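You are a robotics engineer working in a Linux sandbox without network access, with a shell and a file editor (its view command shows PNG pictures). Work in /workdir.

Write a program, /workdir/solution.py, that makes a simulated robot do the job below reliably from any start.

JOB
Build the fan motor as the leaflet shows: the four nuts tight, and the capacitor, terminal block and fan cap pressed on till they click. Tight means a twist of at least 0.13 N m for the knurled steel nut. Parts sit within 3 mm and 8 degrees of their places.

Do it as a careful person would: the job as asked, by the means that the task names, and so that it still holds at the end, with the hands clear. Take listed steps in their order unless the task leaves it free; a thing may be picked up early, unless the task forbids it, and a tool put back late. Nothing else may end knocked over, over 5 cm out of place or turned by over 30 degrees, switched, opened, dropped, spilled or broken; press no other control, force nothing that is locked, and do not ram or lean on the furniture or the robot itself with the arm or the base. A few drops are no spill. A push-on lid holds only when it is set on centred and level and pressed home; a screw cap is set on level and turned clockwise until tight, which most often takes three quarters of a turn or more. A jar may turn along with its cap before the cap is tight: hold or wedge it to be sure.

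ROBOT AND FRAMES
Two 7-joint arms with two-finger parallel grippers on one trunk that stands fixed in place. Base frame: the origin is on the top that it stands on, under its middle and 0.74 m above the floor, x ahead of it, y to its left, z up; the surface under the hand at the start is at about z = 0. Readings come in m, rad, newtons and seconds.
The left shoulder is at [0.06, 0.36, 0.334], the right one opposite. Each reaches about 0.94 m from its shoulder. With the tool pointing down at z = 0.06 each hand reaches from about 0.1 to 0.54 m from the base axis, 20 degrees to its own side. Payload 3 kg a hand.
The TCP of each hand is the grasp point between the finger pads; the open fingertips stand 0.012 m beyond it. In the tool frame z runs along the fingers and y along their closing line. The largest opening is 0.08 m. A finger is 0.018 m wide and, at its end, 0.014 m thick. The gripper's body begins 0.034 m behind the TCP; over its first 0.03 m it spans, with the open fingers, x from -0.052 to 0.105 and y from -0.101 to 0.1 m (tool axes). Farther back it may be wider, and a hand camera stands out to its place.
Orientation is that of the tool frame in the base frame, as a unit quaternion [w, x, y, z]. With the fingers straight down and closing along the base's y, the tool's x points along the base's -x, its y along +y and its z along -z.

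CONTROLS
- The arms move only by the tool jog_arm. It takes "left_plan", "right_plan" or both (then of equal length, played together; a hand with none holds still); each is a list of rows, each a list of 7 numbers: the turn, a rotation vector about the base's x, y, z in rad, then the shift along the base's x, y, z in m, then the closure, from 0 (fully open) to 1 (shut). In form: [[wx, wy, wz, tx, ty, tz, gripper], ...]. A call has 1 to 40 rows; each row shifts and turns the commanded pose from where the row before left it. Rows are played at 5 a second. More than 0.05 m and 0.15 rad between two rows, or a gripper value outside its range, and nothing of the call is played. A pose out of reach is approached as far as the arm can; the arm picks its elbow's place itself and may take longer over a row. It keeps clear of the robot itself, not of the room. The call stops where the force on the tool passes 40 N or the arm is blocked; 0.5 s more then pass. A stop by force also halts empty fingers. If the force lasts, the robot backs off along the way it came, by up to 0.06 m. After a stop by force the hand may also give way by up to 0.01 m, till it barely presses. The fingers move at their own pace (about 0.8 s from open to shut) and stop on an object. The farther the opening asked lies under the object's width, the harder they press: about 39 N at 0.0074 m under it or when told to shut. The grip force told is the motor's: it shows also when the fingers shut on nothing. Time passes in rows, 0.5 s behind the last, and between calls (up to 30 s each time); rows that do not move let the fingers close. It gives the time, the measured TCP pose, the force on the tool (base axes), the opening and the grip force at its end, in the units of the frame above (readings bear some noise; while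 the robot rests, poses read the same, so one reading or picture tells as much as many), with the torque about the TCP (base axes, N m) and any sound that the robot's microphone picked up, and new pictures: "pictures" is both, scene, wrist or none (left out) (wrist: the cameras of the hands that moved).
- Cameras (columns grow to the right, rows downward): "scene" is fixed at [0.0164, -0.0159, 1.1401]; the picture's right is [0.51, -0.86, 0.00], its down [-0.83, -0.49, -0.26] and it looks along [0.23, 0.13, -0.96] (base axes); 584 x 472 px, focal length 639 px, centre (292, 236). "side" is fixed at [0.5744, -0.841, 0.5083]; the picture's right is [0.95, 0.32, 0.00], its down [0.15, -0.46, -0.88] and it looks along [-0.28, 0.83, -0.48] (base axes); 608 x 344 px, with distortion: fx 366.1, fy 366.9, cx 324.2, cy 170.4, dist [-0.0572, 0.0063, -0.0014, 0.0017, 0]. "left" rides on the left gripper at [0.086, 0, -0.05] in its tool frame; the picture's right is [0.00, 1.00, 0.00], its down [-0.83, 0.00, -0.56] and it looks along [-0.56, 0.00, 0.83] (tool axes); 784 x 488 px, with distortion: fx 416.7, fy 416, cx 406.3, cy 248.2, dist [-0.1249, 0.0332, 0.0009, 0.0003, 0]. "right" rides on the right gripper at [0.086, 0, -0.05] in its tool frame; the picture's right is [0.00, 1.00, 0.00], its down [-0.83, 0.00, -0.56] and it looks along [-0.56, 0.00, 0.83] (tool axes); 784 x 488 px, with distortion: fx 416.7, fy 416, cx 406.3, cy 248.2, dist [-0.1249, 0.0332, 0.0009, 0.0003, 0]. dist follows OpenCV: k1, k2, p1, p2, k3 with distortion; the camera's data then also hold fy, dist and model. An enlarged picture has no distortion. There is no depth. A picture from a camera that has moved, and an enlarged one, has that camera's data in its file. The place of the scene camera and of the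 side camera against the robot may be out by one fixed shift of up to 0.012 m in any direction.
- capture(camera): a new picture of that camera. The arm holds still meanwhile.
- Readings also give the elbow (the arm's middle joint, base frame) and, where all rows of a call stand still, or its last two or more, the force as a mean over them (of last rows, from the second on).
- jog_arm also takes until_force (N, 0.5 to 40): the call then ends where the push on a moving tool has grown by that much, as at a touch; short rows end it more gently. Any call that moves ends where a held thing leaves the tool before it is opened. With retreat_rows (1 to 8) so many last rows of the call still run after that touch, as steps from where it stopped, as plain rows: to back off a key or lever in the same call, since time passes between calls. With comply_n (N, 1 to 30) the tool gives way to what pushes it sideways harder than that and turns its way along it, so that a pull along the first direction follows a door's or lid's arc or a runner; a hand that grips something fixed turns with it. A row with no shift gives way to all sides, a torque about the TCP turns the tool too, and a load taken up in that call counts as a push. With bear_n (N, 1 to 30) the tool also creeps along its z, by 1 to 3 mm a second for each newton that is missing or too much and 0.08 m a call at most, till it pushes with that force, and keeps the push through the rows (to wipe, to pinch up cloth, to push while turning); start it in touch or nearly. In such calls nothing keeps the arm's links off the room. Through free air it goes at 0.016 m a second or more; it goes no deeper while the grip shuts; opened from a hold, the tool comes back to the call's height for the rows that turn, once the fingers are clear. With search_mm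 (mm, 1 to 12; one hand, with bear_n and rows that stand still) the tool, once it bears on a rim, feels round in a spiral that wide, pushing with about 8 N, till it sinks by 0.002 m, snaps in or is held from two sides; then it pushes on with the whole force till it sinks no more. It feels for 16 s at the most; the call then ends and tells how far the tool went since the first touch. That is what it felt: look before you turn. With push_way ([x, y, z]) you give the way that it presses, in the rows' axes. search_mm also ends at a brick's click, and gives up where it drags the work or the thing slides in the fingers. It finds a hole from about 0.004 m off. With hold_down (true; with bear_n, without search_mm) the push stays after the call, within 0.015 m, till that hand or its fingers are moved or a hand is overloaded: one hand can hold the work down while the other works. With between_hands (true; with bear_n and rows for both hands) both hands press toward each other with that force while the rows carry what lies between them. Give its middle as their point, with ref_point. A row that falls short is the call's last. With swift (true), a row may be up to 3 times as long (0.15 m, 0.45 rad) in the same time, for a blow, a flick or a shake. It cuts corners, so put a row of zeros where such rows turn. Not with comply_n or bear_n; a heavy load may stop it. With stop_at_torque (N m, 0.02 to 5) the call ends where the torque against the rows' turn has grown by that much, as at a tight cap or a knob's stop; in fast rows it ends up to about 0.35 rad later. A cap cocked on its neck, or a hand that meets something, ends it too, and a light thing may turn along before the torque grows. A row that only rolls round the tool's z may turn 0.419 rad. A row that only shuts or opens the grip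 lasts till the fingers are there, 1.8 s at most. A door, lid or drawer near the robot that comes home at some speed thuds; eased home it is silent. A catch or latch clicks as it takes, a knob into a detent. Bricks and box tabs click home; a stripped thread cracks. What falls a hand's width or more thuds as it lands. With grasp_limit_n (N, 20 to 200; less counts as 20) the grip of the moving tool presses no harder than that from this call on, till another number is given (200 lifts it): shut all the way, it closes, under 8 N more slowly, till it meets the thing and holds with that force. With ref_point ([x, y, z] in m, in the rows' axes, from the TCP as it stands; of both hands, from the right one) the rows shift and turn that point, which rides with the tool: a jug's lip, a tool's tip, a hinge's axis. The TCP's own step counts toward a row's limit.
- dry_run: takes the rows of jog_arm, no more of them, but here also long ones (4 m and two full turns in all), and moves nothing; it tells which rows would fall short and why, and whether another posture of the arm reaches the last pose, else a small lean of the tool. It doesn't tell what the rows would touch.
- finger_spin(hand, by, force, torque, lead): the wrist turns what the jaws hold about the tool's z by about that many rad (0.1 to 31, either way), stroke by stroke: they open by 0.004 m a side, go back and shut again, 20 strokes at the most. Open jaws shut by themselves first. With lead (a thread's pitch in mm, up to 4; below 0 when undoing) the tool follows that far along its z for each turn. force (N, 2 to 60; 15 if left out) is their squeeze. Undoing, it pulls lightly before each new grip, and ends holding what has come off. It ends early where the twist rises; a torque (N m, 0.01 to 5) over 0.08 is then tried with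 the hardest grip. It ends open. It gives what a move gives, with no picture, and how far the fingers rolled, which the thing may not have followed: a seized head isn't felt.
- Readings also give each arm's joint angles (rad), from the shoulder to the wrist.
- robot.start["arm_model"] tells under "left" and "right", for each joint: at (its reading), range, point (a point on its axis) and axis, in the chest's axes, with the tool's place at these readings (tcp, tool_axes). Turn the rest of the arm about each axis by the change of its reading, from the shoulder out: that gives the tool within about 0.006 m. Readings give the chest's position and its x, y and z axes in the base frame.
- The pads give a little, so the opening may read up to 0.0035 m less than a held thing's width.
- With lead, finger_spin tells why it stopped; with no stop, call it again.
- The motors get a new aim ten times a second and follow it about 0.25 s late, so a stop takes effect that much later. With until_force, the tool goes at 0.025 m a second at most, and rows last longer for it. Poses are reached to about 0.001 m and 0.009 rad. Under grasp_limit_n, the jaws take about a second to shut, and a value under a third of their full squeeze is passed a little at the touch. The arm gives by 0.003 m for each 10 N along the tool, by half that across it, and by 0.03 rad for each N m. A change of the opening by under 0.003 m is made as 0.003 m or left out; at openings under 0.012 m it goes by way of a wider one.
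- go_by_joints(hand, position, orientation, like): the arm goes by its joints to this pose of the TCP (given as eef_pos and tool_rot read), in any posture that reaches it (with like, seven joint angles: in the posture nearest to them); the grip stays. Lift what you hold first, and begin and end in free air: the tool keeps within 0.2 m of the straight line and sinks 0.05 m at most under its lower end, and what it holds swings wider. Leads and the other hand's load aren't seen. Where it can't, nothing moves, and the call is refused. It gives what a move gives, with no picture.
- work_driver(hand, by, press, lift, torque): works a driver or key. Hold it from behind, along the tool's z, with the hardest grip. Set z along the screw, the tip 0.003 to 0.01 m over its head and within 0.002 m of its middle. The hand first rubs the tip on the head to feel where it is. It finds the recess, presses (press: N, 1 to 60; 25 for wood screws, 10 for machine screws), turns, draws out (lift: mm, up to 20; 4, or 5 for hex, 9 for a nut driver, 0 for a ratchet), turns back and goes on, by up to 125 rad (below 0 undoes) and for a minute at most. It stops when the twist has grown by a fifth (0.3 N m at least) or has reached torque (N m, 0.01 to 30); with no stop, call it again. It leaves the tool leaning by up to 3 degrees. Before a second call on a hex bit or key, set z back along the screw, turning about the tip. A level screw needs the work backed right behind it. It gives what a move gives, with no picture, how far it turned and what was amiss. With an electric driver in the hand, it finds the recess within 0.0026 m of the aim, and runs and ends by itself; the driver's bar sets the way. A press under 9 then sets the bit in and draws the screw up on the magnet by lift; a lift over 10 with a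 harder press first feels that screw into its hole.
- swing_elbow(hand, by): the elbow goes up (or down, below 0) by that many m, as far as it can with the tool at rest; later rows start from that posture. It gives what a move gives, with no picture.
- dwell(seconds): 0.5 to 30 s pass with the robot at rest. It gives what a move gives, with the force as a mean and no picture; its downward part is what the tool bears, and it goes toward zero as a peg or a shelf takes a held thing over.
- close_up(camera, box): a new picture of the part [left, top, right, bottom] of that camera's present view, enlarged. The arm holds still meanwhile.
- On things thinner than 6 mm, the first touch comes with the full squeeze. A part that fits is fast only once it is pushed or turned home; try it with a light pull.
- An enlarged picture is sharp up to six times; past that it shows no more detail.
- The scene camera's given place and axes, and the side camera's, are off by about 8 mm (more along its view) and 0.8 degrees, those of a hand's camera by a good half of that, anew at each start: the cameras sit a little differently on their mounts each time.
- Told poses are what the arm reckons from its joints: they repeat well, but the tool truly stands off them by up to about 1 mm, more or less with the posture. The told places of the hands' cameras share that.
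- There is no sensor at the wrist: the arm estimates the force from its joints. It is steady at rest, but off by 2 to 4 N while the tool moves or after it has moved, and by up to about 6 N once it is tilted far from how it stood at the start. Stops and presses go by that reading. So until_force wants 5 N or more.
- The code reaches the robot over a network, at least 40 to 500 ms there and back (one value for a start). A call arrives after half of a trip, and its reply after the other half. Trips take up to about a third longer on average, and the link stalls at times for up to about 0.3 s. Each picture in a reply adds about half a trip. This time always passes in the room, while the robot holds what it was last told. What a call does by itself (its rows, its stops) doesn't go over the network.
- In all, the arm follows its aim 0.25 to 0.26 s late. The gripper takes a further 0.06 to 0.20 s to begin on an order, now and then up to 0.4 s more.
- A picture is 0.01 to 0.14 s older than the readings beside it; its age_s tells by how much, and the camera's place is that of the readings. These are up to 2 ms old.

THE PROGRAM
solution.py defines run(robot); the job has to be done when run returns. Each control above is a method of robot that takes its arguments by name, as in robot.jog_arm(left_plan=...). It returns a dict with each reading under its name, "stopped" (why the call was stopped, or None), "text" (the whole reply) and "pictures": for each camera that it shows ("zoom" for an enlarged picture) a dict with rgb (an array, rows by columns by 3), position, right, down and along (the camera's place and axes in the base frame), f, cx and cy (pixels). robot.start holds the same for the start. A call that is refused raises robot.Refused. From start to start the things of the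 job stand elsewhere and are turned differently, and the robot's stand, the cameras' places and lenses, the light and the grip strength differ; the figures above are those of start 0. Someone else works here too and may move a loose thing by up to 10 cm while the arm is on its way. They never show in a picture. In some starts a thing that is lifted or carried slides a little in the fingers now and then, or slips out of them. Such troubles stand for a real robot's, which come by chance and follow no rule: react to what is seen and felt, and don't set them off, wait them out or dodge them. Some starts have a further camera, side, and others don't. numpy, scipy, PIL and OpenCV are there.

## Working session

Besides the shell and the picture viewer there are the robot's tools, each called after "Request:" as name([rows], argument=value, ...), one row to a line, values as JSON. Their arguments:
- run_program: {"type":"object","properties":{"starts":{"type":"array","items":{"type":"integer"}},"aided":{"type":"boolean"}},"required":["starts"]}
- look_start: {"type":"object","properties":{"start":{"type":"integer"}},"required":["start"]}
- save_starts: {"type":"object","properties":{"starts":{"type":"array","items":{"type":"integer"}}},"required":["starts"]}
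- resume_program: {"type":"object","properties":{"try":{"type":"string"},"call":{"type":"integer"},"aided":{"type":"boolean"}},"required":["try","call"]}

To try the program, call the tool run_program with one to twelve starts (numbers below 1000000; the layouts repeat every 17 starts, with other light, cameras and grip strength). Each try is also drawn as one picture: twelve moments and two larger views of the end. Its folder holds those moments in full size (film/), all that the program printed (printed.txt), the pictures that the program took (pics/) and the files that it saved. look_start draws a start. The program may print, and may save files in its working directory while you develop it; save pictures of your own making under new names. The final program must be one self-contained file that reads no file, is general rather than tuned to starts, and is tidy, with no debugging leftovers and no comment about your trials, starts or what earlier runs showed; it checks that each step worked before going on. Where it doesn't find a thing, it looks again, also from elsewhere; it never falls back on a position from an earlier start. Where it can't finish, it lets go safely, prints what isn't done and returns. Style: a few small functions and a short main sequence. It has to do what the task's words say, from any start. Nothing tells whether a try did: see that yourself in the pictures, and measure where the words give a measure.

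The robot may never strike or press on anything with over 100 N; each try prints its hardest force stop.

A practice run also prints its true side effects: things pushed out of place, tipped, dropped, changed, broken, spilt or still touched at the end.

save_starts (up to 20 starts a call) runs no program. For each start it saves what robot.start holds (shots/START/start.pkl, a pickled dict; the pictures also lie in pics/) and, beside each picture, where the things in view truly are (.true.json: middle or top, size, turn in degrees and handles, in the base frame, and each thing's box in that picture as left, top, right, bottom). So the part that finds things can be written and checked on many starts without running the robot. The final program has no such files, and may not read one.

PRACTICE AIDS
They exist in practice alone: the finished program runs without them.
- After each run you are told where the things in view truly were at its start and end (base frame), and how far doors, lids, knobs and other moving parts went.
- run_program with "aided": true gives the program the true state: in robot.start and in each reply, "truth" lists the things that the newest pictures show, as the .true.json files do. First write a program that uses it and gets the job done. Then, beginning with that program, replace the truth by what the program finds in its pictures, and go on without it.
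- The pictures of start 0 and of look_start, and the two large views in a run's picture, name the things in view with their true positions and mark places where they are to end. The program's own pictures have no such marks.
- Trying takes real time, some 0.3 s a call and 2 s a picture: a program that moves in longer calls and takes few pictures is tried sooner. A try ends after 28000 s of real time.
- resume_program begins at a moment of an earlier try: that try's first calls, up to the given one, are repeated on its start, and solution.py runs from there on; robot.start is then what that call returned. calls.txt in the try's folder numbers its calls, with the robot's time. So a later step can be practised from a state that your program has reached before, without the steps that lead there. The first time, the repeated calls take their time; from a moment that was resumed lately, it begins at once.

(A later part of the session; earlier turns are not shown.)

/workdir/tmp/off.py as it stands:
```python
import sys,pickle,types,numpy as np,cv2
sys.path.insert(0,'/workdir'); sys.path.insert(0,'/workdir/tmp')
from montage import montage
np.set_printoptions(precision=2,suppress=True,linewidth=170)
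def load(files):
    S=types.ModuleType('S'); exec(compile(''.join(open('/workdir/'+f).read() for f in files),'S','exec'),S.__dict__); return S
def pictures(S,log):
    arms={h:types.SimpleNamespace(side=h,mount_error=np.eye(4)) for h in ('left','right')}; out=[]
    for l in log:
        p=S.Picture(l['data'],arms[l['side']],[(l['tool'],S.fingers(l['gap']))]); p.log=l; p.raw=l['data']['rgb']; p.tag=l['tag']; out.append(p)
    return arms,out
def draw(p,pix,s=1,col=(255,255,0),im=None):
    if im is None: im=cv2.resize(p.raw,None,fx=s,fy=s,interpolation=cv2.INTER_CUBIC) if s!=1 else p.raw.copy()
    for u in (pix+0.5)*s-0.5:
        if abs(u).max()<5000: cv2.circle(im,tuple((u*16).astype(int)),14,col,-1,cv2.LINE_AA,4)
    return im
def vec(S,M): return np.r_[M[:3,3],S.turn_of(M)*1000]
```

```bash
cd /workdir; cat src/g_find.py
```

```text
# ---------------------------------------------------------------- finding the parts

# The side from which the camera looks, and the places that the left arm shows it; mirrored for the right arm.
TOURS = [(0, [(430, 60), (430, 400), (200, 440), (190, 110)]), (0.9, [(520, 380), (330, 500), (90, 500), (130, 60), (340, 0)]),
         (-0.9, [(430, 60), (480, 450), (250, 330), (150, 160)])]


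def seeds(picture):
    """(strength, pixel) of the places at which edges run in many directions, as they do on small things."""
    field = picture.field(2) * norm(picture.field(2), axis=2, keepdims=True)
    mix = cv2.GaussianBlur(norm(field, axis=2), (0, 0), 3) - norm(cv2.GaussianBlur(field, (0, 0), 3), axis=2)
    peaks = (mix == cv2.dilate(mix, np.ones((11, 11)))) & (mix > 0.25)
    return zip(mix[peaks], 2.0 * np.argwhere(peaks)[:, ::-1])


def unexplained(cell, pictures):
    """(picture, pixel) of the seeds on the table that no known thing accounts for, the strongest first."""
    known, found = cKDTree(np.vstack([cell.room] + [part.cloud for part in cell.standing()])), []
    for picture in pictures:
        for strength, pixel in seeds(picture):
            ray = np.linspace(picture.place(pixel, 3), picture.place(pixel, 200), 70)
            if (picture.shows(pixel, 12) and -40 < ray[0, 0] < 700 and abs(ray[0, 1]) < 720
                    and picture.unscreened(ray[0] + ring(2, 0)[:, :3]).all()
                    and known.query(ray, distance_upper_bound=6)[0].min() > 6):
                found.append((strength, picture, pixel))
    return [seed[1:] for seed in sorted(found, key=lambda seed: -seed[0])]


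def tint(picture, pixels):
    red, green, blue = picture.sample(pixels[None])[0].T
    return np.array([np.mean(0.72 * red > np.maximum(green, blue)), np.mean(0.8 * green > np.maximum(red, blue))])


def likeness(picture, kind, frame):
    """How much the picture looks like a part in a pose, in outline and colour."""
    score = picture.match(kind.shape, frame, 1)[0] * min(picture.clear_share(kind.shape, frame) / 0.6, 1)
    colours = tint(picture, picture.pixels(apply(frame, kind.shape.cloud[::3])))
    return score - 0.5 * max(norm(colours - kind.tint) - 0.15, 0)


def rests(kind, tips, anchor):
    """Poses in which a part may rest on the table or on a mat, with its anchor over the origin."""
    frames = []
    for tip in tips:
        symmetry = kind.symmetry if abs(tip[2, 2]) > 0.5 else 1
        count = int(1.1 * kind.shape.radius + 20)
        frames += [turn @ tip @ shift(*-anchor) for turn in yaws(count)[:count // symmetry + 1 if symmetry else 1]]
    return [shift(z=3 - apply(frame, kind.shape.hull)[:, 2].min()) @ frame for frame in frames]


def cross_check(picture, pictures, kind, frame):
    """Fits a pose seen in one picture to all that show the place, and tells how well the best two bear it out."""
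    middle = apply(frame, kind.shape.middle)
    views = [other for other in pictures if other is not picture and other.arm.calibrated and other.faces(middle)
             and other.unscreened(middle[None]).all()] + [picture]
    frame, _ = fit(kind.shape, frame, views, (4, 4, 4, 0.06, 0.06, 0.06), (5, 3, 2, 2))
    scores = sorted(likeness(other, kind, frame) for other in views)
    lowest = apply(frame, kind.shape.hull)[:, 2].min()
    return np.mean(([scores[0] - 0.2] + scores)[-2:]) - max(-4 - lowest, lowest - 17, 0) / 30, frame


def distinct(found, shape):
    """Of (score, pose) finds the best one at each place, the best first."""
    kept = []
    for score, frame in sorted(found, key=lambda find: -find[0]):
        if all(norm(apply(frame - other, shape.middle)) > 14 for _, other in kept):
            kept.append((score, frame))
    return kept


def candidates(cell, name, pictures, tips, wanted):
    """(score, pose) of what look like parts of a kind that are not known yet, the likeliest first."""
    kind, found = KINDS[name], []
    tried = [place for mistaken, place in cell.mistaken if mistaken == name]
    anchor = np.array([*AXIS, 20.0]) if name == "base" else kind.shape.middle
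    frames, reach = rests(kind, tips, anchor), np.clip(0.8 * kind.shape.radius, 10, 26)
    for picture, pixel in unexplained(cell, pictures):
        place = picture.place(pixel, apply(frames[0], anchor)[2])
        colours = tint(picture, pixel + ring(5, 0)[:, :2])
        if any(norm(place - other) < 10 for other in tried) or (np.subtract(kind.tint, colours) > 0.75).any():
            continue
        tried.append(place)
        starts = [shift(*picture.place(pixel, apply(frame, anchor)[2])[:2]) @ frame for frame in frames]
        (score, frame), start = max(((picture.match(kind.shape, start, reach), start) for start in starts),
                                    key=lambda trial: trial[0][0])
        seen = apply(frame, anchor)
        for raised in (0, 10) if score > 0.27 else ():
            place = picture.place(picture.pixels(seen)[0], apply(start, anchor)[2] + raised)
            found = distinct(found + [cross_check(picture, pictures, kind, shift(*place - seen) @ frame)], kind.shape)
        if sum(score > (0.55 if kind.shape.radius > 55 else 0.75) for score, _ in found) >= wanted:
            break
    return [find for find in found if find[0] > 0.35]


def variants(part):
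    """(handicap, poses) of a part as it is known, tipped, and turned over."""
    turned = [spin(z=yaw) for yaw in (0, 0.1, -0.1, 0.2, -0.2)]
    tipped = [spin(*tilt * np.array([np.cos(a), np.sin(a)])) for tilt in (0.2, 0.45) for a in np.arange(8) * np.pi / 4]
    found = [(handicap, [about(part.middle, turn) @ part.frame for turn in changes])
             for handicap, changes in ((0, turned), (0.03, tipped))]
    if abs(part.frame[2, 2]) < 0.7 or len(part.kind.tips) > 2:
        over = about(part.shape.middle, spin(x=np.pi))
        found += [(handicap + 0.08, [frame @ over for frame in frames]) for handicap, frames in found]
    return found


def recognise(part, picture):
    """Finds a part in an enlarged picture of its place, and tells whether it is there."""
    trials = []
    for handicap, frames in variants(part):
        frame, score = locate(part.shape, frames, [picture], 12, (3, 3, 3, 0.06, 0.06, 0.08))
        trials.append((score + likeness(picture, part.kind, frame) - handicap, frame))
    _, frame = max(trials, key=lambda trial: trial[0])
    if likeness(picture, part.kind, frame) < 0.35:
        return False
    part.frame = frame
    return True


def confirmed(cell, part):
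    """Whether a closer look bears a doubtful find out."""
    for arm in cell.arms_for(part.middle):
        for picture in view(arm, part.middle, part.shape.radius + 15, 270, pitch=0.15):
            if recognise(part, picture):
                return True
            cell.mistaken.append((part.name, part.middle))
            return False
    return False


def missing(cell):
    return [name for name, kind in KINDS.items() if len(cell.named(name)) < kind.count]


def add_parts(cell, names, pictures):
    """Adds the parts that the pictures show: first those that rest in the usual way, then any."""
    for usual, name in itertools.product((True, False), names):
        kind = KINDS[name]
        wanted, tips = kind.count - len(cell.named(name)), kind.tips[:1] if usual else kind.tips[1:]
        for score, frame in candidates(cell, name, pictures, tips, wanted)[:wanted + 1] if wanted and tips else ():
            part = Part(name, frame)
            if name in missing(cell) and (score > 0.62 or part.built or confirmed(cell, part)):
                cell.parts.append(part)
                for picture in pictures:
                    picture.screens.append((part.frame, kind.shape.solids))


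def find_leaflet(pictures):
    frames = [shift(x, y, 6) @ spin(z=yaw) @ spin(y=np.radians(-60))
              for x in range(450, 551, 25) for y in range(-150, 151, 25) for yaw in (-0.03, 0, 0.03)]
    score, frame = max((picture.match(LEAFLET, frame, 16) for picture in pictures for frame in frames
                        if picture.faces(frame[:3, 3], 100)), key=lambda trial: trial[0], default=(0, None))
    return frame if score > 0.45 else None


def flat_spots(pictures):
    """Places in front of the robot round which some picture shows no edge at all."""
    disc = np.vstack([ring(radius, 0)[:, :3] for radius in range(2, 40, 3)])
    spots = []
    for place in itertools.product(range(130, 461, 15), range(-330, 331, 15), [3]):
        for picture in pictures:
            pixels = picture.pixels(disc + place) if picture.faces(place, 50) else None
            if pixels is not None and picture.shows(pixels).all():
                columns, rows = (pixels / 2).astype(int).T
                if norm(picture.field(2)[rows, columns], axis=1).max() < 0.7:
                    spots.append(place)
                    break
    return np.reshape(spots, (-1, 3))


def tour(cell, yaw, places):
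    """Pictures of the whole table."""
    return [picture for arm in sorted(cell.arms, key=lambda arm: arm is not cell.at_work) for x, y in places
            for picture in view(arm, np.array([x, -SENSE[arm.side][0] * y, 0.0]), yaw=yaw)]


def calibrate_on_base(cell, pictures):
    """Finds the base and calibrates both cameras on it; forgets the base again if that fails."""
    add_parts(cell, ["base"], pictures)
    for arm in sorted(cell.arms, key=lambda arm: arm is not cell.at_work):
        if cell.parts and not arm.calibrated:
            calibrate(arm)
            if not arm.calibrated:
                cell.parts.clear()


def survey(cell):
    """Tours the table till the leaflet, the base and all parts are found."""
    pictures = []
    for yaw, places in TOURS:
        latest = tour(cell, yaw, places)
        pictures += latest
        if not cell.parts:
            cell.room = room_cloud(find_leaflet(pictures))
            calibrate_on_base(cell, latest)
        if cell.parts:
            add_parts(cell, missing(cell), pictures)
        if set(missing(cell)) <= {"stand"}:
            cell.flat, cell.unseen = flat_spots(pictures), np.zeros((0, 3))
            return
    raise Trouble(f"not found: {', '.join(missing(cell))}")


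def locate_base(cell, pictures, reach, swivel):
    """Finds the base with all that is built onto it, up to a reach and a swivel away; tells whether it was seen."""
    base = cell.base
    shape = Assembly(base, [part for part in cell.parts if part.built])
    frames = [about(base.middle, spin(z=yaw)) @ level(base.frame, 0) for yaw in [0, *spaced(-swivel, swivel, 0.02)]]
    frame, score = locate(shape, frames, pictures, reach, (reach / 30 + 0.8,) * 2 + (0.4, 0.002, 0.002, 0.015))
    if score > 0.3:
        cell.move_base(frame)
    return score > 0.3


def find_again(cell, part):
    """Looks for a thing that has gone from its place: first round that place, then all over the table."""
    place, pictures = part.middle * [1, 1, 0], []
    arms = [cell.at_work] if cell.at_work.load else cell.arms_for(place)
    nearby = (view(arm, place, yaw=yaw) for arm in arms for yaw in (0, 0.9, -0.9))
    for latest in itertools.chain(nearby, (tour(cell, *way) for way in TOURS if not cell.at_work.load)):
        pictures += latest
        if part.built:
            if any(locate_base(cell, [picture], 120, 0.8) for picture in latest):
                return
        elif latest:
            add_parts(cell, [part.name], pictures)
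            if part.name not in missing(cell):
                return
    raise Trouble(f"the {part.name} was not found again")
```

```bash
cd /workdir; cat src/h_work.py
```

```text
# ---------------------------------------------------------------- picking up and setting down

LEANS = (0.2, -0.2, 0.35, -0.35, 0.5, -0.52, -0.6, 0.65, -0.68, 0.8, -0.8)   # of the hand; above 0 the camera rises
TIPPING = -0.52   # the lean with which a lying part is taken to be stood up


def hand_room(tool, opening, cloud):
    """How far the hand keeps from a cloud of points; 0 if it reaches into the table."""
    boxes, points = fingers(opening) + HAND, apply(inv(tool), cloud)
    if min(apply(tool, box.corners)[:, 2].min() for box in boxes) < 0.5:
        return 0
    points = points[(abs(points - [25, 0, -55]) < [110, 135, 100]).all(axis=1)]
    return min(box.gap(points).min(initial=30) for box in boxes)


def ways_out(arm, tool, rise, slanting):
    """(cost, [top, above, clear]) ways from a tool pose: straight up till clear, on to above, and on to free air."""
    outward, ahead = (way / norm(way) for way in np.array([tool[:3, 3] - SHOULDER[arm.side], tool[:3, 0]]) * [1, 1, 0])
    legs = [(0, [shift(z=rise) @ tool] * 2, tool[:3, 2] / tool[2, 2] if tool[2, 2] < -0.64 else UP)]
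    if slanting and abs(outward @ ahead) > 0.5:
        slant = UP + 0.8 * np.sign(outward @ ahead) * ahead
        legs.append((1, [shift(*(rise - 8) * slant + 8 * UP) @ tool, shift(z=8) @ tool], slant))
    for cost, (above, clear), back in legs:
        for z, out in itertools.product((210, 175, 140, 115), (0, 50)):
            if z > above[2, 3] - 20:
                top = shift(*out * outward + max(z - above[2, 3], 0) * back) @ above
                yield cost + (210 - z) / 70 + out / 80, [top, above, clear]


def approaches(arm, tools, opening, cloud, rise, slanting=False):
    """(cost, [top, above, clear, tool]) paths to (cost, tool pose) choices; the roomier and higher, the cheaper."""
    choices, obstacles, costs = [], cKDTree(cloud), {}
    for cost, tool in tools:
        if len(postures(arm.side, tool, 0.06)):
            near = cloud[obstacles.query_ball_point(tool[:3, 3], 260)]
            for extra, (top, above, clear) in ways_out(arm, tool, rise, slanting):
                if id(above) not in costs:
                    room = min(hand_room(at, opening(tool), near) for at in (tool, 0.7 * tool + 0.3 * above, above))
                    sight = np.linspace(apply(above, MOUNT[:3, 3]), tool[:3, 3], 15)[:-3]
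                    blind = obstacles.query(sight)[0].min() < 9
                    costs[id(above)] = 6 / room + 2 * blind if room > 0.5 else np.inf
                choices.append((cost + extra + costs[id(above)], [top, above, clear, tool]))
    return choices


def nearest(tools, tool):
    return min(tools, key=lambda other: norm(turn_of(other @ inv(tool))) + norm((other - tool)[:3, 3]) / 200)


def straight(tool):
    return about(tool[:3, 3], swing(tool[:3, 2], -UP)) @ tool


def leaning(tool, lean):
    """A straight grip made to lean, the lower corners of the fingertips taking the place of their middles."""
    return tool @ shift(z=12) @ spin(y=lean) @ shift(9 * np.sign(lean), 0, -12)


def side_grip(part, along, lean):
    """A tool pose on a part that does not stand, the camera being on the side of one of the part's directions."""
    along = part.frame[:3, :3] @ along
    across = np.cross(UP, along) / norm(np.cross(UP, along))
    frame = shift(*part.middle)
    frame[:3, :3] = np.c_[along, across, np.cross(along, across)]
    points = apply(inv(frame), part.cloud)
    low, high = points.min(axis=0), points.max(axis=0)
    place = max(high[0] - 11, low[0] + 17) if lean == TIPPING else -8 * lean
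    return frame @ shift(place, 0, max(max(low[2], -frame[2, 3]) + 17, high[2] - 18)) @ spin(y=-lean) @ spin(x=np.pi)


def grips(part):
    """The (cost, tool pose) of the ways to take a part."""
    if part.frame[2, 2] > 0.7:
        frame = part.frame if part.kind.facings else shift(*part.frame[:3, 3]) @ swing(UP, part.frame[:3, 2])
        tools = [frame @ shift(z=part.kind.grip) @ facing @ DOWN for facing in part.kind.facings or yaws(32)]
        return [(0, tool) for tool in tools] + [(2.5 + 2 * abs(lean), leaning(tool, lean))
                                                for tool in tools for lean in LEANS]
    upward = part.face(part.frame[2, :3])
    first = UP if not upward[2] else np.array([1.0, 0, 0])
    sides = [first, -first, np.cross(first, upward), np.cross(upward, first)]
    return [(0 if lean == TIPPING and (side is first or upward[2]) else 6 + 2 * abs(lean) + (rank > 1),
             side_grip(part, side, lean)) for rank, side in enumerate(sides) for lean in (0, *LEANS)]


def width_at(part, in_hand):
    points = apply(in_hand, part.shape.cloud)
    return 2 * abs(points[(abs(points[:, 0]) < 10) & (points[:, 2] < 11.5), 1]).max(initial=0)


def opening_for(part, tool):
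    return min(width_at(part, inv(tool) @ part.frame) + 16, FULL_OPENING)


def pick_choices(arm, part, plain):
    tools, cloud = [grip for grip in grips(part) if not (plain and grip[0])], arm.cell.obstacles(but=part)
    rise = 60 + max(part.cloud[:, 2].max() - tools[0][1][2, 3], 0)
    return approaches(arm, tools, lambda tool: opening_for(part, tool), cloud, rise, not plain and part.name != "rotor")


def refine(arm, part, pictures, reach):
    """Fits a part's pose to the earlier pictures and a new one."""
    pictures.append(look(arm, part.middle, part.shape.radius + reach))
    frame, score = locate(part.shape, [part.frame], pictures, reach, (1.5, 1.5, 1.5, 0.06, 0.06, 0.06))
    if score > 0.3:
        part.frame = frame
    elif pictures[-1].clear_share(part.shape, frame) > 0.5 and likeness(pictures[-1], part.kind, frame) < 0.3:
        raise Trouble(f"the {part.name} is not where it was")
    if part.frame[2, 2] > np.cos(0.03):
        part.stand(UP)


def aim(arm, tools, planned, opening, part):
    """Of some tool poses the one that was planned for, provided that it is still near that and has room."""
    tool = nearest(tools, planned)
    if norm(turn_of(tool @ inv(planned))) > 0.25 or hand_room(tool, opening, arm.cell.obstacles(part)) <= 0:
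        raise Trouble(f"the {part.name} needs another approach")
    return tool


def close_on(arm, part):
    """Grips a part; the fingers centre it and turn it square to their pads."""
    in_hand = inv(arm.tool) @ part.frame
    across, middle = in_hand[:3, :3] @ part.face(in_hand[1, :3]), apply(in_hand, part.shape.middle)
    in_hand = shift(y=-middle[1]) @ about(middle, swing(across, (0, 1, 0))) @ in_hand
    arm.grip(0, grasp_limit_n=40)
    if abs(arm.gap + 1 - width_at(part, in_hand)) > 4:
        raise Trouble(f"the fingers missed the {part.name}")
    part.upward = UP if part.frame[2, 2] > -0.7 else part.face(np.cross(UP, arm.tool[:3, 1]) @ part.frame[:3, :3])
    part.in_hand, part.attempts, arm.load = in_hand, 0, part


def pick(arm, part, path):
    top, above, clear, planned = path
    above, clear = (shift(*(stop - planned)[:3, 3]) for stop in (above, clear))
    pictures = [look(arm, part.middle, part.shape.radius + 15)]
    if not recognise(part, pictures[0]):
        arm.cell.lose(part)
        raise Trouble(f"the {part.name} is gone from its place")
    arm.opening = opening_for(part, planned)
    arm.move(above @ aim(arm, [tool for _, tool in grips(part)], planned, arm.opening, part))
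    refine(arm, part, pictures, 5)
    tool = aim(arm, [tool for _, tool in grips(part)], planned, arm.opening, part)
    if arm.slide(above @ tool, clear @ tool, tool, pace=5, until_force=8):
        arm.slide(shift(z=1.5) @ arm.tool, pace=2)
    if arm.distance(tool) > 8:
        raise Trouble(f"the fingers met something on the way to the {part.name}")
    refine(arm, part, pictures, 3)
    close_on(arm, part)
    arm.move(clear @ tool, above @ tool, pace=10)
    arm.move(top)


def check_load(arm):
    """Looks at the part in the hand, and takes note if it has slid."""
    part = arm.load
    picture = look(arm, apply(arm.tool @ part.in_hand, part.shape.middle), part.shape.radius + 8)
    for swings in ([0], [0, *spaced(-1.2, 1.2, 0.08)]):
        frames = [arm.tool @ spin(y=swing) @ part.in_hand for swing in swings]
        frame, score = locate(part.shape, frames, [picture], 10, (1.5, 1.5, 1.5, 0.04, 0.04, 0.04))
        if score > 0.5:
            break
    if score < 0.35 and likeness(picture, part.kind, frame) < 0.45:
        raise Trouble(f"the {part.name} is not seen in the hand")
    seen = inv(arm.tool) @ frame
    if norm(apply(seen - part.in_hand, [(0, 0, 0), (0, 0, part.shape.height)]), axis=1).max() > 1.5:
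        part.in_hand = seen
    part.in_hand[1, 3] = seen[1, 3]


def free_spots(cell):
    """A few flat places with room round them, near the middle of the table."""
    room = cKDTree(cell.obstacles()).query(cell.flat)[0]
    costs = norm(cell.flat - [240, -20, 3], axis=1) / 100 - np.minimum(room, 110) / 40
    spots = []
    for place in cell.flat[np.argsort(costs)]:
        if all(norm(place - other) > 70 for other in spots):
            spots.append(place)
    return spots[:4]


def resting_tools(part, place, upward):
    """The (cost, tool pose) with which a held part rests on a place, one of its directions up or nearly so."""
    up, tools = part.in_hand[:3, :3] @ upward, []
    tilt = np.arctan2(up[0], -up[2])
    slacks = (0, 0.1, 0.2) if part.shape.height < 25 and tilt > 0.6 else (0,)
    for slack, yaw in itertools.product(slacks if abs(up[1]) < 0.3 else (), yaws(12)):
        tool = shift(*place[:2]) @ yaw @ spin(y=slack - tilt) @ spin(x=np.pi)
        tools.append((2 * slack, shift(z=-apply(tool @ part.in_hand, part.shape.cloud)[:, 2].min()) @ tool))
    return tools


def next_grip_cost(cell, part, tool, cloud):
    """How hard it is to take a part to stand it up, once it has been set down lying from a tool pose."""
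    tipping = [(0, side_grip(Part(part.name, shift(z=1) @ tool @ part.in_hand), UP, TIPPING))]
    return min(15, *[arm.least_cost(approaches(arm, tipping, lambda _: 45, cloud, 60), cKDTree(cloud))
                     for arm in cell.arms])


def set_down(arm):
    """Puts the load on a free spot: stood up if the hand can tilt that far, else the way it was taken."""
    cell, part = arm.cell, arm.load
    cloud, spots = cell.obstacles(), free_spots(cell)
    for upward in (part.upward, part.face(part.frame[2, :3])):
        tools = [(cost + rank / 2 + (0 if upward[2] else next_grip_cost(cell, part, tool, cloud)), tool)
                 for rank, place in enumerate(spots) for cost, tool in resting_tools(part, place, upward)]
        choices = approaches(arm, tools, lambda tool: arm.gap + 16, cloud, 50)
        if arm.least_cost(choices, cKDTree(cloud)) < np.inf:
            break
    top, above, _, planned = arm.reach(choices)
    arm.move(above)
    check_load(arm)
    tool = aim(arm, [tool for _, tool in resting_tools(part, planned[:3, 3], upward)], planned, arm.gap, part)
    arm.move(shift(z=12) @ tool, pace=15)
    arm.slide(shift(z=-2) @ tool, pace=1, until_force=6)
    arm.unload().stand(upward)
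    arm.grip(arm.gap + 16)
    arm.move(above, pace=10)
    arm.opening = FULL_OPENING
    arm.move(top)


def withdraw(arm):
    """Gets the hand back into free air the way it came, letting go of what is stuck."""
    top, above, clear = (3 * (arm.path or [arm.tool]))[:3]
    for attempt in range(4):
        try:
            if attempt == 2 and arm.load and arm.distance(arm.cell.base.frame) < 160:
                arm.unload()
            if not arm.load:
                arm.grip(max(arm.gap + 6, arm.opening))
            rise = clear[2, 3] - arm.tool[2, 3]
            if rise < 2 or not arm.slide(shift(z=rise) @ arm.tool, pace=5, until_force=12):
                arm.move(*[above][:int(arm.tool[2, 3] < above[2, 3] - 5)], top, pace=15)
                return arm.load or arm.grip(FULL_OPENING)
        except Trouble:
            continue


# ---------------------------------------------------------------- fitting

def seated(cell, step, in_hand):
    """The tool poses at which the hand stops with a part."""
    seat = cell.base.frame @ shift(z=step.short) @ step.seat
    return [seat @ turn @ inv(in_hand) for turn in yaws(KINDS[step.name].symmetry or 24)]


def seat_choices(arm, step, part, in_hand):
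    tools = [(0, tool) for tool in seated(arm.cell, step, in_hand)]
    opening = width_at(part, in_hand) + 3
    return approaches(arm, tools, lambda tool: opening, arm.cell.obstacles(part), step.entry + 15)


def check_base(arm, pictures):
    """Fits the base's pose to the earlier pictures and a new one."""
    cell, first = arm.cell, not pictures
    pictures.append(look(arm, cell.base.middle - 20 * UP, 85))
    if not locate_base(cell, pictures, *((45, 0.36) if first else (6, 0))) and first:
        cell.lose(cell.base)
        raise Trouble("the base has been moved")


def lower(arm, step, tool):
    """Lowers the load into its place, feeling for the opening where it catches."""
    def to_go():
        return arm.tool[2, 3] - tool[2, 3]

    arm.slide(shift(z=step.entry + 1) @ tool, shift(z=-1) @ tool, pace=2, until_force=7)
    for _ in range(4):
        stuck_at = max(step.slack, to_go() - 2)
        if to_go() > step.slack:
            arm.stay(3, bear_n=8, push_way=[0, 0, -1])
        if to_go() > stuck_at:
            arm.stay(2, bear_n=10, search_mm=3, push_way=[0, 0, -1])
        if not step.slack < to_go() <= stuck_at:
            break
        arm.slide(shift(z=-to_go() - 1) @ arm.tool, pace=2, until_force=7)
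    if to_go() > step.slack:
        raise Trouble(f"the {step.name} does not go in")


def let_go(arm, step, play=4):
    part, seat = arm.unload(), arm.cell.base.frame @ step.seat
    part.frame, part.built = seat @ spin(z=np.arctan2(*(inv(seat) @ part.frame)[1::-1, 0])), True
    arm.cell.placed[step] = part
    arm.grip(arm.gap + play)


def press(arm, step):
    """Presses harder and harder till the part clicks."""
    for force in (12, 17, 22, 27, 30, None):
        if "snap" in arm.heard or "click" in arm.heard:
            return let_go(arm, step)
        if force:
            arm.stay(5, bear_n=force)
    raise Trouble(f"the {step.name} did not click")


def stroke(arm, back, forth):
    """Rolls the open hand back round a nut, grips the nut and turns it clockwise, following it down."""
    def rolls(angle, closure):
        count = int(abs(angle) / 0.415) + 1
        return [[*map(float, arm.tool[:3, 2] * angle / count), 0, 0, 0, closure]] * count

    start, ajar = arm.tool, 1 - arm.opening / FULL_OPENING
    rows = [[0, 0, 0, 0, 0, -forth * PITCH / 2000 / np.pi, ajar]] + rolls(-back, ajar) + rolls(0, ajar) + rolls(0, 1)
    stopped = arm.command("jog_arm", **{f"{arm.side}_plan": rows + rolls(forth, 1) + rolls(0, ajar)})["stopped"]
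    if stopped or arm.distance(start) > 5:
        raise Trouble(stopped or "the hand has left the nut")


def run_down(arm, angle):
    """Turns a nut by long, quick strokes, if the arm has room for them."""
    middle = SENSE[arm.side][6] * (arm.joints[6] - LIMITS[:, 6].mean())
    sweep = [arm.tool @ spin(z=roll - middle) for roll in (middle, 0, -2.2, 0, 2.2)]
    if len(arm.trace(arm.joints[None], 0, sweep, cKDTree(arm.cell.obstacles()))[0]):
        for back in [middle + 2.2] + [4.4] * (int(angle / 4.4) - 1):
            stroke(arm, back, 4.4)
        arm.move(arm.tool @ spin(z=-2.2))


def tighten(arm):
    """Spins a nut on till the twist rises, and gives it a last turn with the hardest grip."""
    for _ in range(6):
        stopped = arm.command("finger_spin", hand=arm.side, by=10, force=35, torque=0.17, lead=PITCH)["stopped"]
        if stopped and "twist" in stopped:
            return stroke(arm, 0.8, 0.8)
        if stopped:
            raise Trouble(stopped)
    raise Trouble("the nut does not get tight")


def screw(arm, step):
    """Lets go of a nut on its stud, sets the hand straight over it and spins it down."""
    place = apply(arm.tool @ arm.load.in_hand, arm.load.kind.grip * UP)
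    tool = shift(*place - arm.tool[:3, 3]) @ straight(arm.tool)
    let_go(arm, step, 8)
    if arm.distance(tool) > 1.2 or arm.tool[2, 2] > -np.cos(0.03):
        arm.slide(shift(z=3) @ tool, tool, pace=2)
    run_down(arm, 36)
    tighten(arm)


def proud(arm, part):
    """How far a built part is seen to stand over its place, its tilt counted in."""
    picture = look(arm, part.middle + 4 * UP, part.shape.radius + 10)
    doubt = (0.4, 0.4, 3, 0.04, 0.04, 0.04)
    frame, score = max((fit(part.shape, shift(z=z) @ part.frame, [picture], doubt, (12, 8, 5, 3, 2, 2))
                        for z in range(0, 13, 2)), key=lambda trial: trial[1])
    change = inv(part.frame) @ frame
    return (score > 0.5) * (change[2, 3] + 15 * np.hypot(*change[:2, 2]))


def inspect(arm, step):
    """Leaves a part that has been put in place, and makes sure that it sits; one that has clicked does."""
    part = arm.cell.placed[step]
    arm.move(shift(z=max(part.shape.height - part.kind.grip, 0) + 45) @ arm.tool, pace=10)
    if step.finish is not press and proud(arm, part) > 3:
        raise Trouble(f"the {part.name} stands proud")
    arm.cell.done.append(step)
    arm.opening = FULL_OPENING
    arm.move(shift(z=max(arm.path[0][2, 3] - arm.tool[2, 3], 10)) @ arm.tool)


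def mend(arm, step):
    """Goes back to a part that has been put in place: spins a nut on, pushes any other home with the fingertips."""
    cell, part = arm.cell, arm.cell.placed[step]
    rim = norm(part.shape.cloud[part.shape.cloud[:, 2] == part.shape.height, :2], axis=1).min()
    height, opening = (part.kind.grip, 26) if step.finish is screw else (part.shape.height + 12, 2 * rim + 1)
    tools = [(0, part.frame @ shift(z=height) @ facing @ DOWN) for facing in yaws(24)]
    _, above, _, planned = arm.reach(approaches(arm, tools, lambda _: opening, cell.obstacles(part), 60))
    arm.opening = opening
    arm.move(above)
    check_base(arm, [])
    tool = shift(*(part.frame - planned)[:2, 3]) @ planned
    arm.move(shift(z=30) @ tool)
    arm.slide(tool, pace=3, until_force=8)
    if step.finish is screw:
        tighten(arm)


def install(arm, step):
    cell, part, pictures = arm.cell, arm.load, []
    part.attempts += 1
    planned = arm.reach(seat_choices(arm, step, part, part.in_hand))[-1]
    for last in (False, True):
        check_load(arm)
        check_base(arm, pictures)
        tool = aim(arm, seated(cell, step, part.in_hand), planned, arm.gap, part)
        if not last:
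            arm.move(shift(z=step.entry + 8) @ tool)
    arm.heard = ""
    lower(arm, step, tool)
    step.finish(arm, step)


def pick_options(cell, step, plain):
    """(cost, arm, part, paths) of the ways to pick up a part for a step, counting in how well the arm can fit it."""
    options, obstacles = [], cKDTree(cell.obstacles())
    loose = [part for part in cell.named(step.name) if not part.built]
    for arm in cell.arms:
        in_hand = inv(shift(z=loose[0].kind.grip) @ [*loose[0].kind.facings, UPRIGHT][0] @ DOWN)
        fitting = min(arm.least_cost(seat_choices(arm, step, loose[0], in_hand), obstacles), 8)
        for part in loose:
            choices = pick_choices(arm, part, plain)
            cost = arm.least_cost(choices, obstacles, 5 if plain else 40) + (part.frame[2, 2] > 0.7) * fitting
            options.append((cost + 0.4 * (arm is not cell.at_work), arm, part, choices))
    return sorted((option for option in options if option[0] < np.inf), key=lambda option: option[0])


def take_part(cell, step):
    """Picks up a part for a step, with a plain grip if that is easy."""
    for plain in (True, False):
        for _, arm, part, choices in pick_options(cell, step, plain):
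            try:
                cell.call_on(arm)
                path = arm.reach(choices)
            except OutOfReach:
                continue
            return pick(arm, part, path)
    raise Trouble(f"the {step.name} is out of reach")


def advance(cell, step):
    """Takes a part, and fits it if it is held well for that; else sets it down to be taken anew."""
    if step in cell.placed:
        mend(cell.at_work, step)
        return inspect(cell.at_work, step)
    if not cell.at_work.load:
        take_part(cell, step)
    arm, part = cell.at_work, cell.at_work.load
    if (-part.in_hand[2, 2] < np.cos(0.85 if step.finish is let_go else 0.22) or part.attempts > 2
            or arm.least_cost(seat_choices(arm, step, part, part.in_hand), cKDTree(cell.obstacles())) == np.inf):
        return set_down(arm)
    install(arm, step)
    inspect(arm, step)


def build(cell, step):
    """Carries out one step; where something goes amiss, the next attempt is made from another posture."""
    reason = f"the {step.name} could not be brought to its place"
    for arm in cell.arms:
        arm.shunned = []
    for _ in range(20):
        while cell.lost:
            find_again(cell, cell.lost.pop(0))
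        try:
            advance(cell, step)
        except (Trouble, cell.robot.Refused) as trouble:
            reason = str(trouble)
            cell.at_work.shunned.append(cell.at_work.aimed)
            withdraw(cell.at_work)
        if step in cell.done:
            return
    raise Trouble(reason)


def stand_clear(cell):
    arm = cell.at_work or cell.arms[0]
    for action in [set_down] * bool(arm.load) + [withdraw, Arm.rest]:
        try:
            action(arm)
        except (Trouble, cell.robot.Refused) as trouble:
            print(f"While standing clear: {trouble}.")


# ---------------------------------------------------------------- the job

@dataclass(eq=False)
class Step:
    name: str
    place: tuple               # of the part's bottom on the base
    entry: float               # how far over the hand's stop the part is still free
    finish: object = let_go
    short: float = 0           # how far short of the place the hand stops
    slack: float = 3           # how much higher it may stop, the finish or the part's weight doing the rest
    yaw: float = 0

    @property
    def seat(self):
        return shift(*self.place) @ spin(z=self.yaw)


STEPS = [
    Step("bearing", (*AXIS, 17), 7.5, short=8.5),
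    Step("stator", (*AXIS, 18), 20),
    Step("rotor", (*AXIS, 15), 48),
    *[Step("sleeve", (*stud, 12), 70, slack=10) for stud in STUDS],
    Step("shield", (*AXIS, 68), 50, yaw=np.pi / 4),
    Step("bearing", (*AXIS, 79), 35.5, short=3.5),
    *[Step("nut", (*stud, 73), 5, screw, short=5, slack=1.5) for stud in STUDS],
    Step("block", (*HEADER, 14.8), 8, press, slack=5),
    Step("capacitor", (*SOCKET, 12), 12.5, press, slack=9),
    Step("fan", (*AXIS, 94), 25),
    Step("cap", (*AXIS, 109.5), 9, press, slack=4),
]


def run(robot):
    cell = Cell(robot)
    try:
        survey(cell)
        for step in STEPS:
            build(cell, step)
        print("The fan motor is built.")
    except (Trouble, robot.Refused) as trouble:
        print(f"Stopped: {trouble}. Not fitted: {', '.join(step.name for step in STEPS if step not in cell.done)}.")
    stand_clear(cell)
```

```bash
cd /workdir; cat tmp/dev.py; cat tmp/ds.py; cat tmp/ed.py; cat mk.sh
```

```text
# ================================================================ dev layer
import pickle,time,sys,traceback
np.set_printoptions(precision=2,suppress=True,linewidth=200)
def vec(M): return np.r_[M[:3,3],turn_of(M)*1000]
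SPY=[]; LOG=[]; SUMMARY=[]; OVERLAYS=True
def log(*a):
    if not LOG: LOG.append(open('log.txt','w'))
    print(f'[{SPY[0].n} {SPY[0].time:.0f}s cpu{time.process_time():.0f} w{time.time()-SPY[0].t0:.0f}]' if SPY else '',*[round(float(x),2) if isinstance(x,(float,np.floating)) else x for x in a],file=LOG[0],flush=True)
class Spy:
    def __init__(s,robot): s.robot=robot; s.start=robot.start; s.Refused=robot.Refused; s.n=0; s.time=0; s.last={}; s.truth=[]; s.t0=time.time(); SPY[:]=[s]
    def __getattr__(s,name):
        def call(**k):
            s.n+=1
            try: r=getattr(s.robot,name)(**k)
            except s.Refused as e: log('   > REFUSED',name,str(e)[:200]); raise
            s.time=r.get('time_s',s.time); s.truth=r.get('truth') or []
            if name!='close_up':
                s.last=r; opts={a:b for a,b in k.items() if a in('until_force','bear_n','search_mm','by','force','torque')}
                for l in r['text'].split('\n'):
                    if l and not l.startswith(('time_s','left_','right_','chest','stops so','left joints allow','right joints allow','pictures','head','hardest')): log('   >',name,opts or '',l[:330].split('the force on the tool changed')[0])
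            return r
        return call
def overlay(p,items,name=''):
    if not OVERLAYS: return
    im=np.ascontiguousarray(p.rgb.clip(0,255).astype(np.uint8))
    for shape,frame in items:
        for u in p.outline(shape,frame)[1]:
            if abs(u).max()<5000: cv2.circle(im,tuple((u*16).astype(int)),16,(255,255,0),-1,cv2.LINE_AA,4)
    cv2.imwrite(f'o{SPY[0].n:03d}{name}.jpg',im[...,::-1],[1,80])
def name_of(shape): return next((n for n,k in KINDS.items() if k.shape is shape),'base')
def after(name,hook=None,before=None):
    f=globals()[name]
    def g(*a,**k):
        token=before(*a,**k) if before else None
        r=f(*a,**k)
        if hook: hook(r,token,*a,**k)
        return r
    globals()[name]=g
def force(arm): return np.array(SPY[0].last.get(arm.side+'_wrist_force',[0,0,0]))
def true_error(n,middle):
    try:
        T=SPY[0].truth; T=T.get('things',[]) if isinstance(T,dict) else T
        c=[(np.array(t['centre'])*1000,t.get('tilt')) for t in T if 'centre' in t and t['name'].split()[-1].startswith(n[:4])]
        c,tilt=min(c,key=lambda c:norm(c[0]-middle)); return f'ERR{(middle-c).round(1)}t{tilt}'
    except Exception: return ''
def h_locate(r,t,shape,frames,pictures,reach,doubt):
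    p=pictures[-1]; n=name_of(shape); who=sys._getframe(3 if n=='base' else 2).f_code.co_name; near=frames[0]
    if who=='recognise': LAST[:]=[p]; SCORES.append(round(r[1]+likeness(p,KINDS[n],r[0]),2)); return
    log('  see',who,n,'fit',r[1],'like',likeness(p,KINDS[n],r[0]),'clear',p.clear_share(KINDS[n].shape,r[0]),vec(r[0]),*(['d',(apply(r[0]-near,shape.middle))] if near is not None else []),true_error(n,apply(r[0],shape.middle)))
    overlay(p,[(shape,r[0])],'_'+n)
LAST=[]; SCORES=[]
after('locate',h_locate)
def h_rec(r,t,part,p):
    log('  see recognise',part.name,'fit 0 like',likeness(p,part.kind,part.frame),'clear',p.clear_share(part.shape,part.frame),vec(part.frame),true_error(part.name,part.middle),SCORES); SCORES.clear(); overlay(p,[(part.shape,part.frame)],'_'+part.name)
after('recognise',h_rec)
after('stroke',lambda r,t,arm,b,f: log('     stroke',b,arm.tool[:3,3],force(arm),'gap',arm.gap,arm.joints))
def h_load(r,t,arm): log('  held',arm.load.name,'gap',arm.gap,vec(inv(DOWN)@t),'change',vec(arm.load.in_hand@inv(t)))
after('check_load',h_load,lambda arm:arm.load.in_hand.copy())
after('close_on',lambda r,t,arm,part: log('  gripped',part.name,arm.gap,'want',width_at(part,part.in_hand),'N',SPY[0].last.get(arm.side+'_grasp_force'),force(arm)))
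after('pick',before=lambda arm,part,path: log('PICK',arm.side,part.name,part.middle,'top',path[0][:3,3],'tool',vec(path[-1]),'slant',(path[1]-path[2])[:3,3],arm.joints))
after('set_down',lambda r,t,arm: log('  set down',t.middle,t.frame[2,:3]),lambda arm:(log('SET',arm.side),arm.load)[1])
after('install',before=lambda arm,step: log('INSTALL',arm.side,step.name,step.place))
after('lower',lambda r,t,arm,step,tool: log('  lowered',(arm.tool-tool)[:3,3],force(arm),arm.joints,repr(arm.heard)))
after('let_go',lambda r,t,arm,step,play=4: log('  let go',arm.gap,force(arm),repr(arm.heard)))
for s_ in STEPS:
    if s_.finish.__name__=='let_go': s_.finish=let_go
after('calibrate',lambda r,t,arm: log('CAL',arm.side,arm.calibrated,vec(arm.mount_error),vec(arm.cell.base.frame)))
after('candidates',lambda r,t,cell,name,*a: log('  cand',name,*[f'{s:.2f}@{apply(f,KINDS[name].shape.middle).round()}' for s,f in r[:6]]))
after('find_again',before=lambda cell,part: log('FIND',part.name,part.middle))
after('find_leaflet',lambda r,t,p: log('leaflet',None if r is None else vec(r)))
after('mend',before=lambda arm,step:(log('MEND',step.name),SUMMARY.append(f'{SPY[0].n}: mend {step.name}')))
after('view',lambda r,t,arm,centre,*a,**k: r or log('  no view',arm.side,centre))
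_fit=fit
def proud(arm,part,_proud=proud):
    global fit
    seen=[]
    def fit(*a): r=_fit(*a); seen.append((r[1],r[0],a[2][0])); return r
    try: h=_proud(arm,part)
    finally: fit=_fit
    s,f,p=max(seen,key=lambda x:x[0]); log('  proud',part.name,h,'fit',s,'like',likeness(p,part.kind,f),'clear',p.clear_share(part.shape,f),vec(inv(part.frame)@f),true_error(part.name,part.middle)); overlay(p,[(part.shape,f)],'_built_'+part.name)
    return h
def _trouble(self,*a):
    Exception.__init__(self,*a); log('TROUBLE',*a,'in',*[f.name for f in traceback.extract_stack()[-6:-1] if f.name!='g'])
    if not isinstance(self,OutOfReach): SUMMARY.append(f'{SPY[0].n}: {str(a[0])[:60]}')
Trouble.__init__=_trouble
def _cmd(self,control,_c=Arm.command,**k):
    r=_c(self,control,**k)
    if 'bear_n' in k or control=='finger_spin' or ('until_force' in k and r['stopped']): log('     at',self.tool[:3,3],force(self),r.get(self.side+'_moment'),'gap',self.gap)
    return r
Arm.command=_cmd
def save_state(cell,step):
    st=dict(parts=[(p.name,p.frame,p.built) for p in cell.parts],room=cell.room.astype(np.float32),flat=cell.flat,done=len(cell.done),at_work=cell.at_work.side,
            arms={a.side:(a.told_mount,a.mount_error,a.parked) for a in cell.arms})
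    if cell.done: st['room']=None
    pickle.dump(st,open(f'state{SPY[0].n:03d}_{len(cell.done)}{step.name}.pkl','wb')); log('STEP',len(cell.done),step.name)
after('build',before=save_state)
RESUME=None
def resumed(robot):
    import glob,os
    global unfold
    st=pickle.load(open(RESUME,'rb')); SPY[0].n=int(RESUME.split('state')[-1][:3])
    def unfold(r): return r.jog_arm(left_plan=[[0]*7],right_plan=[[0]*7],pictures='wrist')
    cell=_Cell(robot); cell.room=pickle.load(open(glob.glob(os.path.dirname(RESUME)+'/state*_0bearing.pkl')[0],'rb'))['room'].astype(float)
    cell.flat,cell.unseen,cell.done=st['flat'],np.zeros((0,3)),STEPS[:st['done']]
    for k,f,b in st['parts']: p=Part(k,f); p.built=b; cell.parts.append(p)
    for a in cell.arms:
        a.told_mount,a.mount_error,a.parked=st['arms'][a.side]; a.calibrated=True
        if a.side==st['at_work']: cell.at_work=a
    return cell
_run,_Cell=run,Cell
def run(robot):
    global Cell,survey,build
    if RESUME:
        Cell=resumed; survey=lambda cell:None; b=build; build=lambda cell,step: step in cell.done or b(cell,step)
    try: _run(Spy(robot))
    except Exception: log(traceback.format_exc()); print(traceback.format_exc()[-700:])
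    print('calls',SPY[0].n,'cpu',round(time.process_time()),'|','; '.join(SUMMARY)[:900])
"""events of logged runs with their pictures"""
import sys,os,re,glob,json; sys.path.insert(0,'/workdir/tmp')
from off import *
def nums(s): return np.array(s.split(),float)
def events(S,d):
    closes=[int(l.split()[0]) for l in open(d+'/calls.txt') if 'close_up' in l]; pics=sorted(glob.glob(d+'/pics/*zoom.png'),key=lambda f:int(os.path.basename(f).split('_')[0])); assert len(closes)==len(pics),(len(closes),len(pics))
    pic=dict(zip(closes,pics)); refused=0; st=None; side=None; gap=80; held=None
    for l in open(d+'/log.txt'):
        m=re.match(r'\[(\d+) ',l)
        if not m: continue
        n=int(m[1])
        if 'REFUSED' in l: refused+=1
        if ' STEP ' in l: st=pickle.load(open(glob.glob(d+f'/state{n:03d}_*.pkl')[0],'rb')); step=l.split('STEP')[1].split()
        m=re.search(r'(PICK|INSTALL|SET) (left|right)',l)
        if m: side=m[2]; k=0; held=None; gap=80
        m=re.search(r'held \w+ gap ([\d.]+)',l)
        if m: gap=float(m[1])
        m=re.search(r'see (\w+) (\w+) fit ([\d.-]+) like ([\d.-]+) clear ([\d.]+) \[([^]]*)\]',l)
        if m and st and side and n-refused in pic:
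            v=nums(m[6]); frame=S.pose(v[:3],v[3:]/1000); e=re.search(r'ERR\[([^]]*)\]t(\S+)',l)
            truth=S.apply(frame,S.KINDS[m[2]].shape.middle)-nums(e[1]) if e else None
            if m[1]=='check_load': held=(m[2],frame)
            if m[1]=='check_base': k+=1
            yield types.SimpleNamespace(run=d[-2:],n=n,who=m[1],name=m[2],fit=float(m[3]),like=float(m[4]),frame=frame,truth=truth,tilt=e and e[2],file=pic[n-refused],st=st,side=side,gap=gap,held=held,k=k,step=step)
def picture(S,e,screens=()):
    data=json.load(open(e.file[:-3]+'json')); data['rgb']=cv2.imread(e.file)[...,::-1]; told,err,_=e.st['arms'][e.side]
    tool=S.camera_pose(data)@S.inv(told); sc=[(tool,S.fingers(e.gap))]+list(screens)
    if e.held: sc.append((e.held[1],S.KINDS[e.held[0]].shape.solids))
    p=S.Picture(data,types.SimpleNamespace(side=e.side,mount_error=err),sc); p.raw=data['rgb']; return p
def src(): return load(['src/'+f for f in sorted(os.listdir('/workdir/src'))])
def sub(f,a,b):
    s=open(f).read(); assert s.count(a)==1,(f,a[:50],s.count(a)); open(f,'w').write(s.replace(a,b))
def swap(f,start,end,b):
    s=open(f).read(); i=s.index(start); j=s.index(end,i+1); open(f,'w').write(s[:i]+b+s[j:])
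#!/bin/bash
# dev build: sources + dev helpers + given experiment
cd /workdir; cat src/*.py tmp/dev.py "$@" > solution.py; python3 -m py_compile solution.py
```

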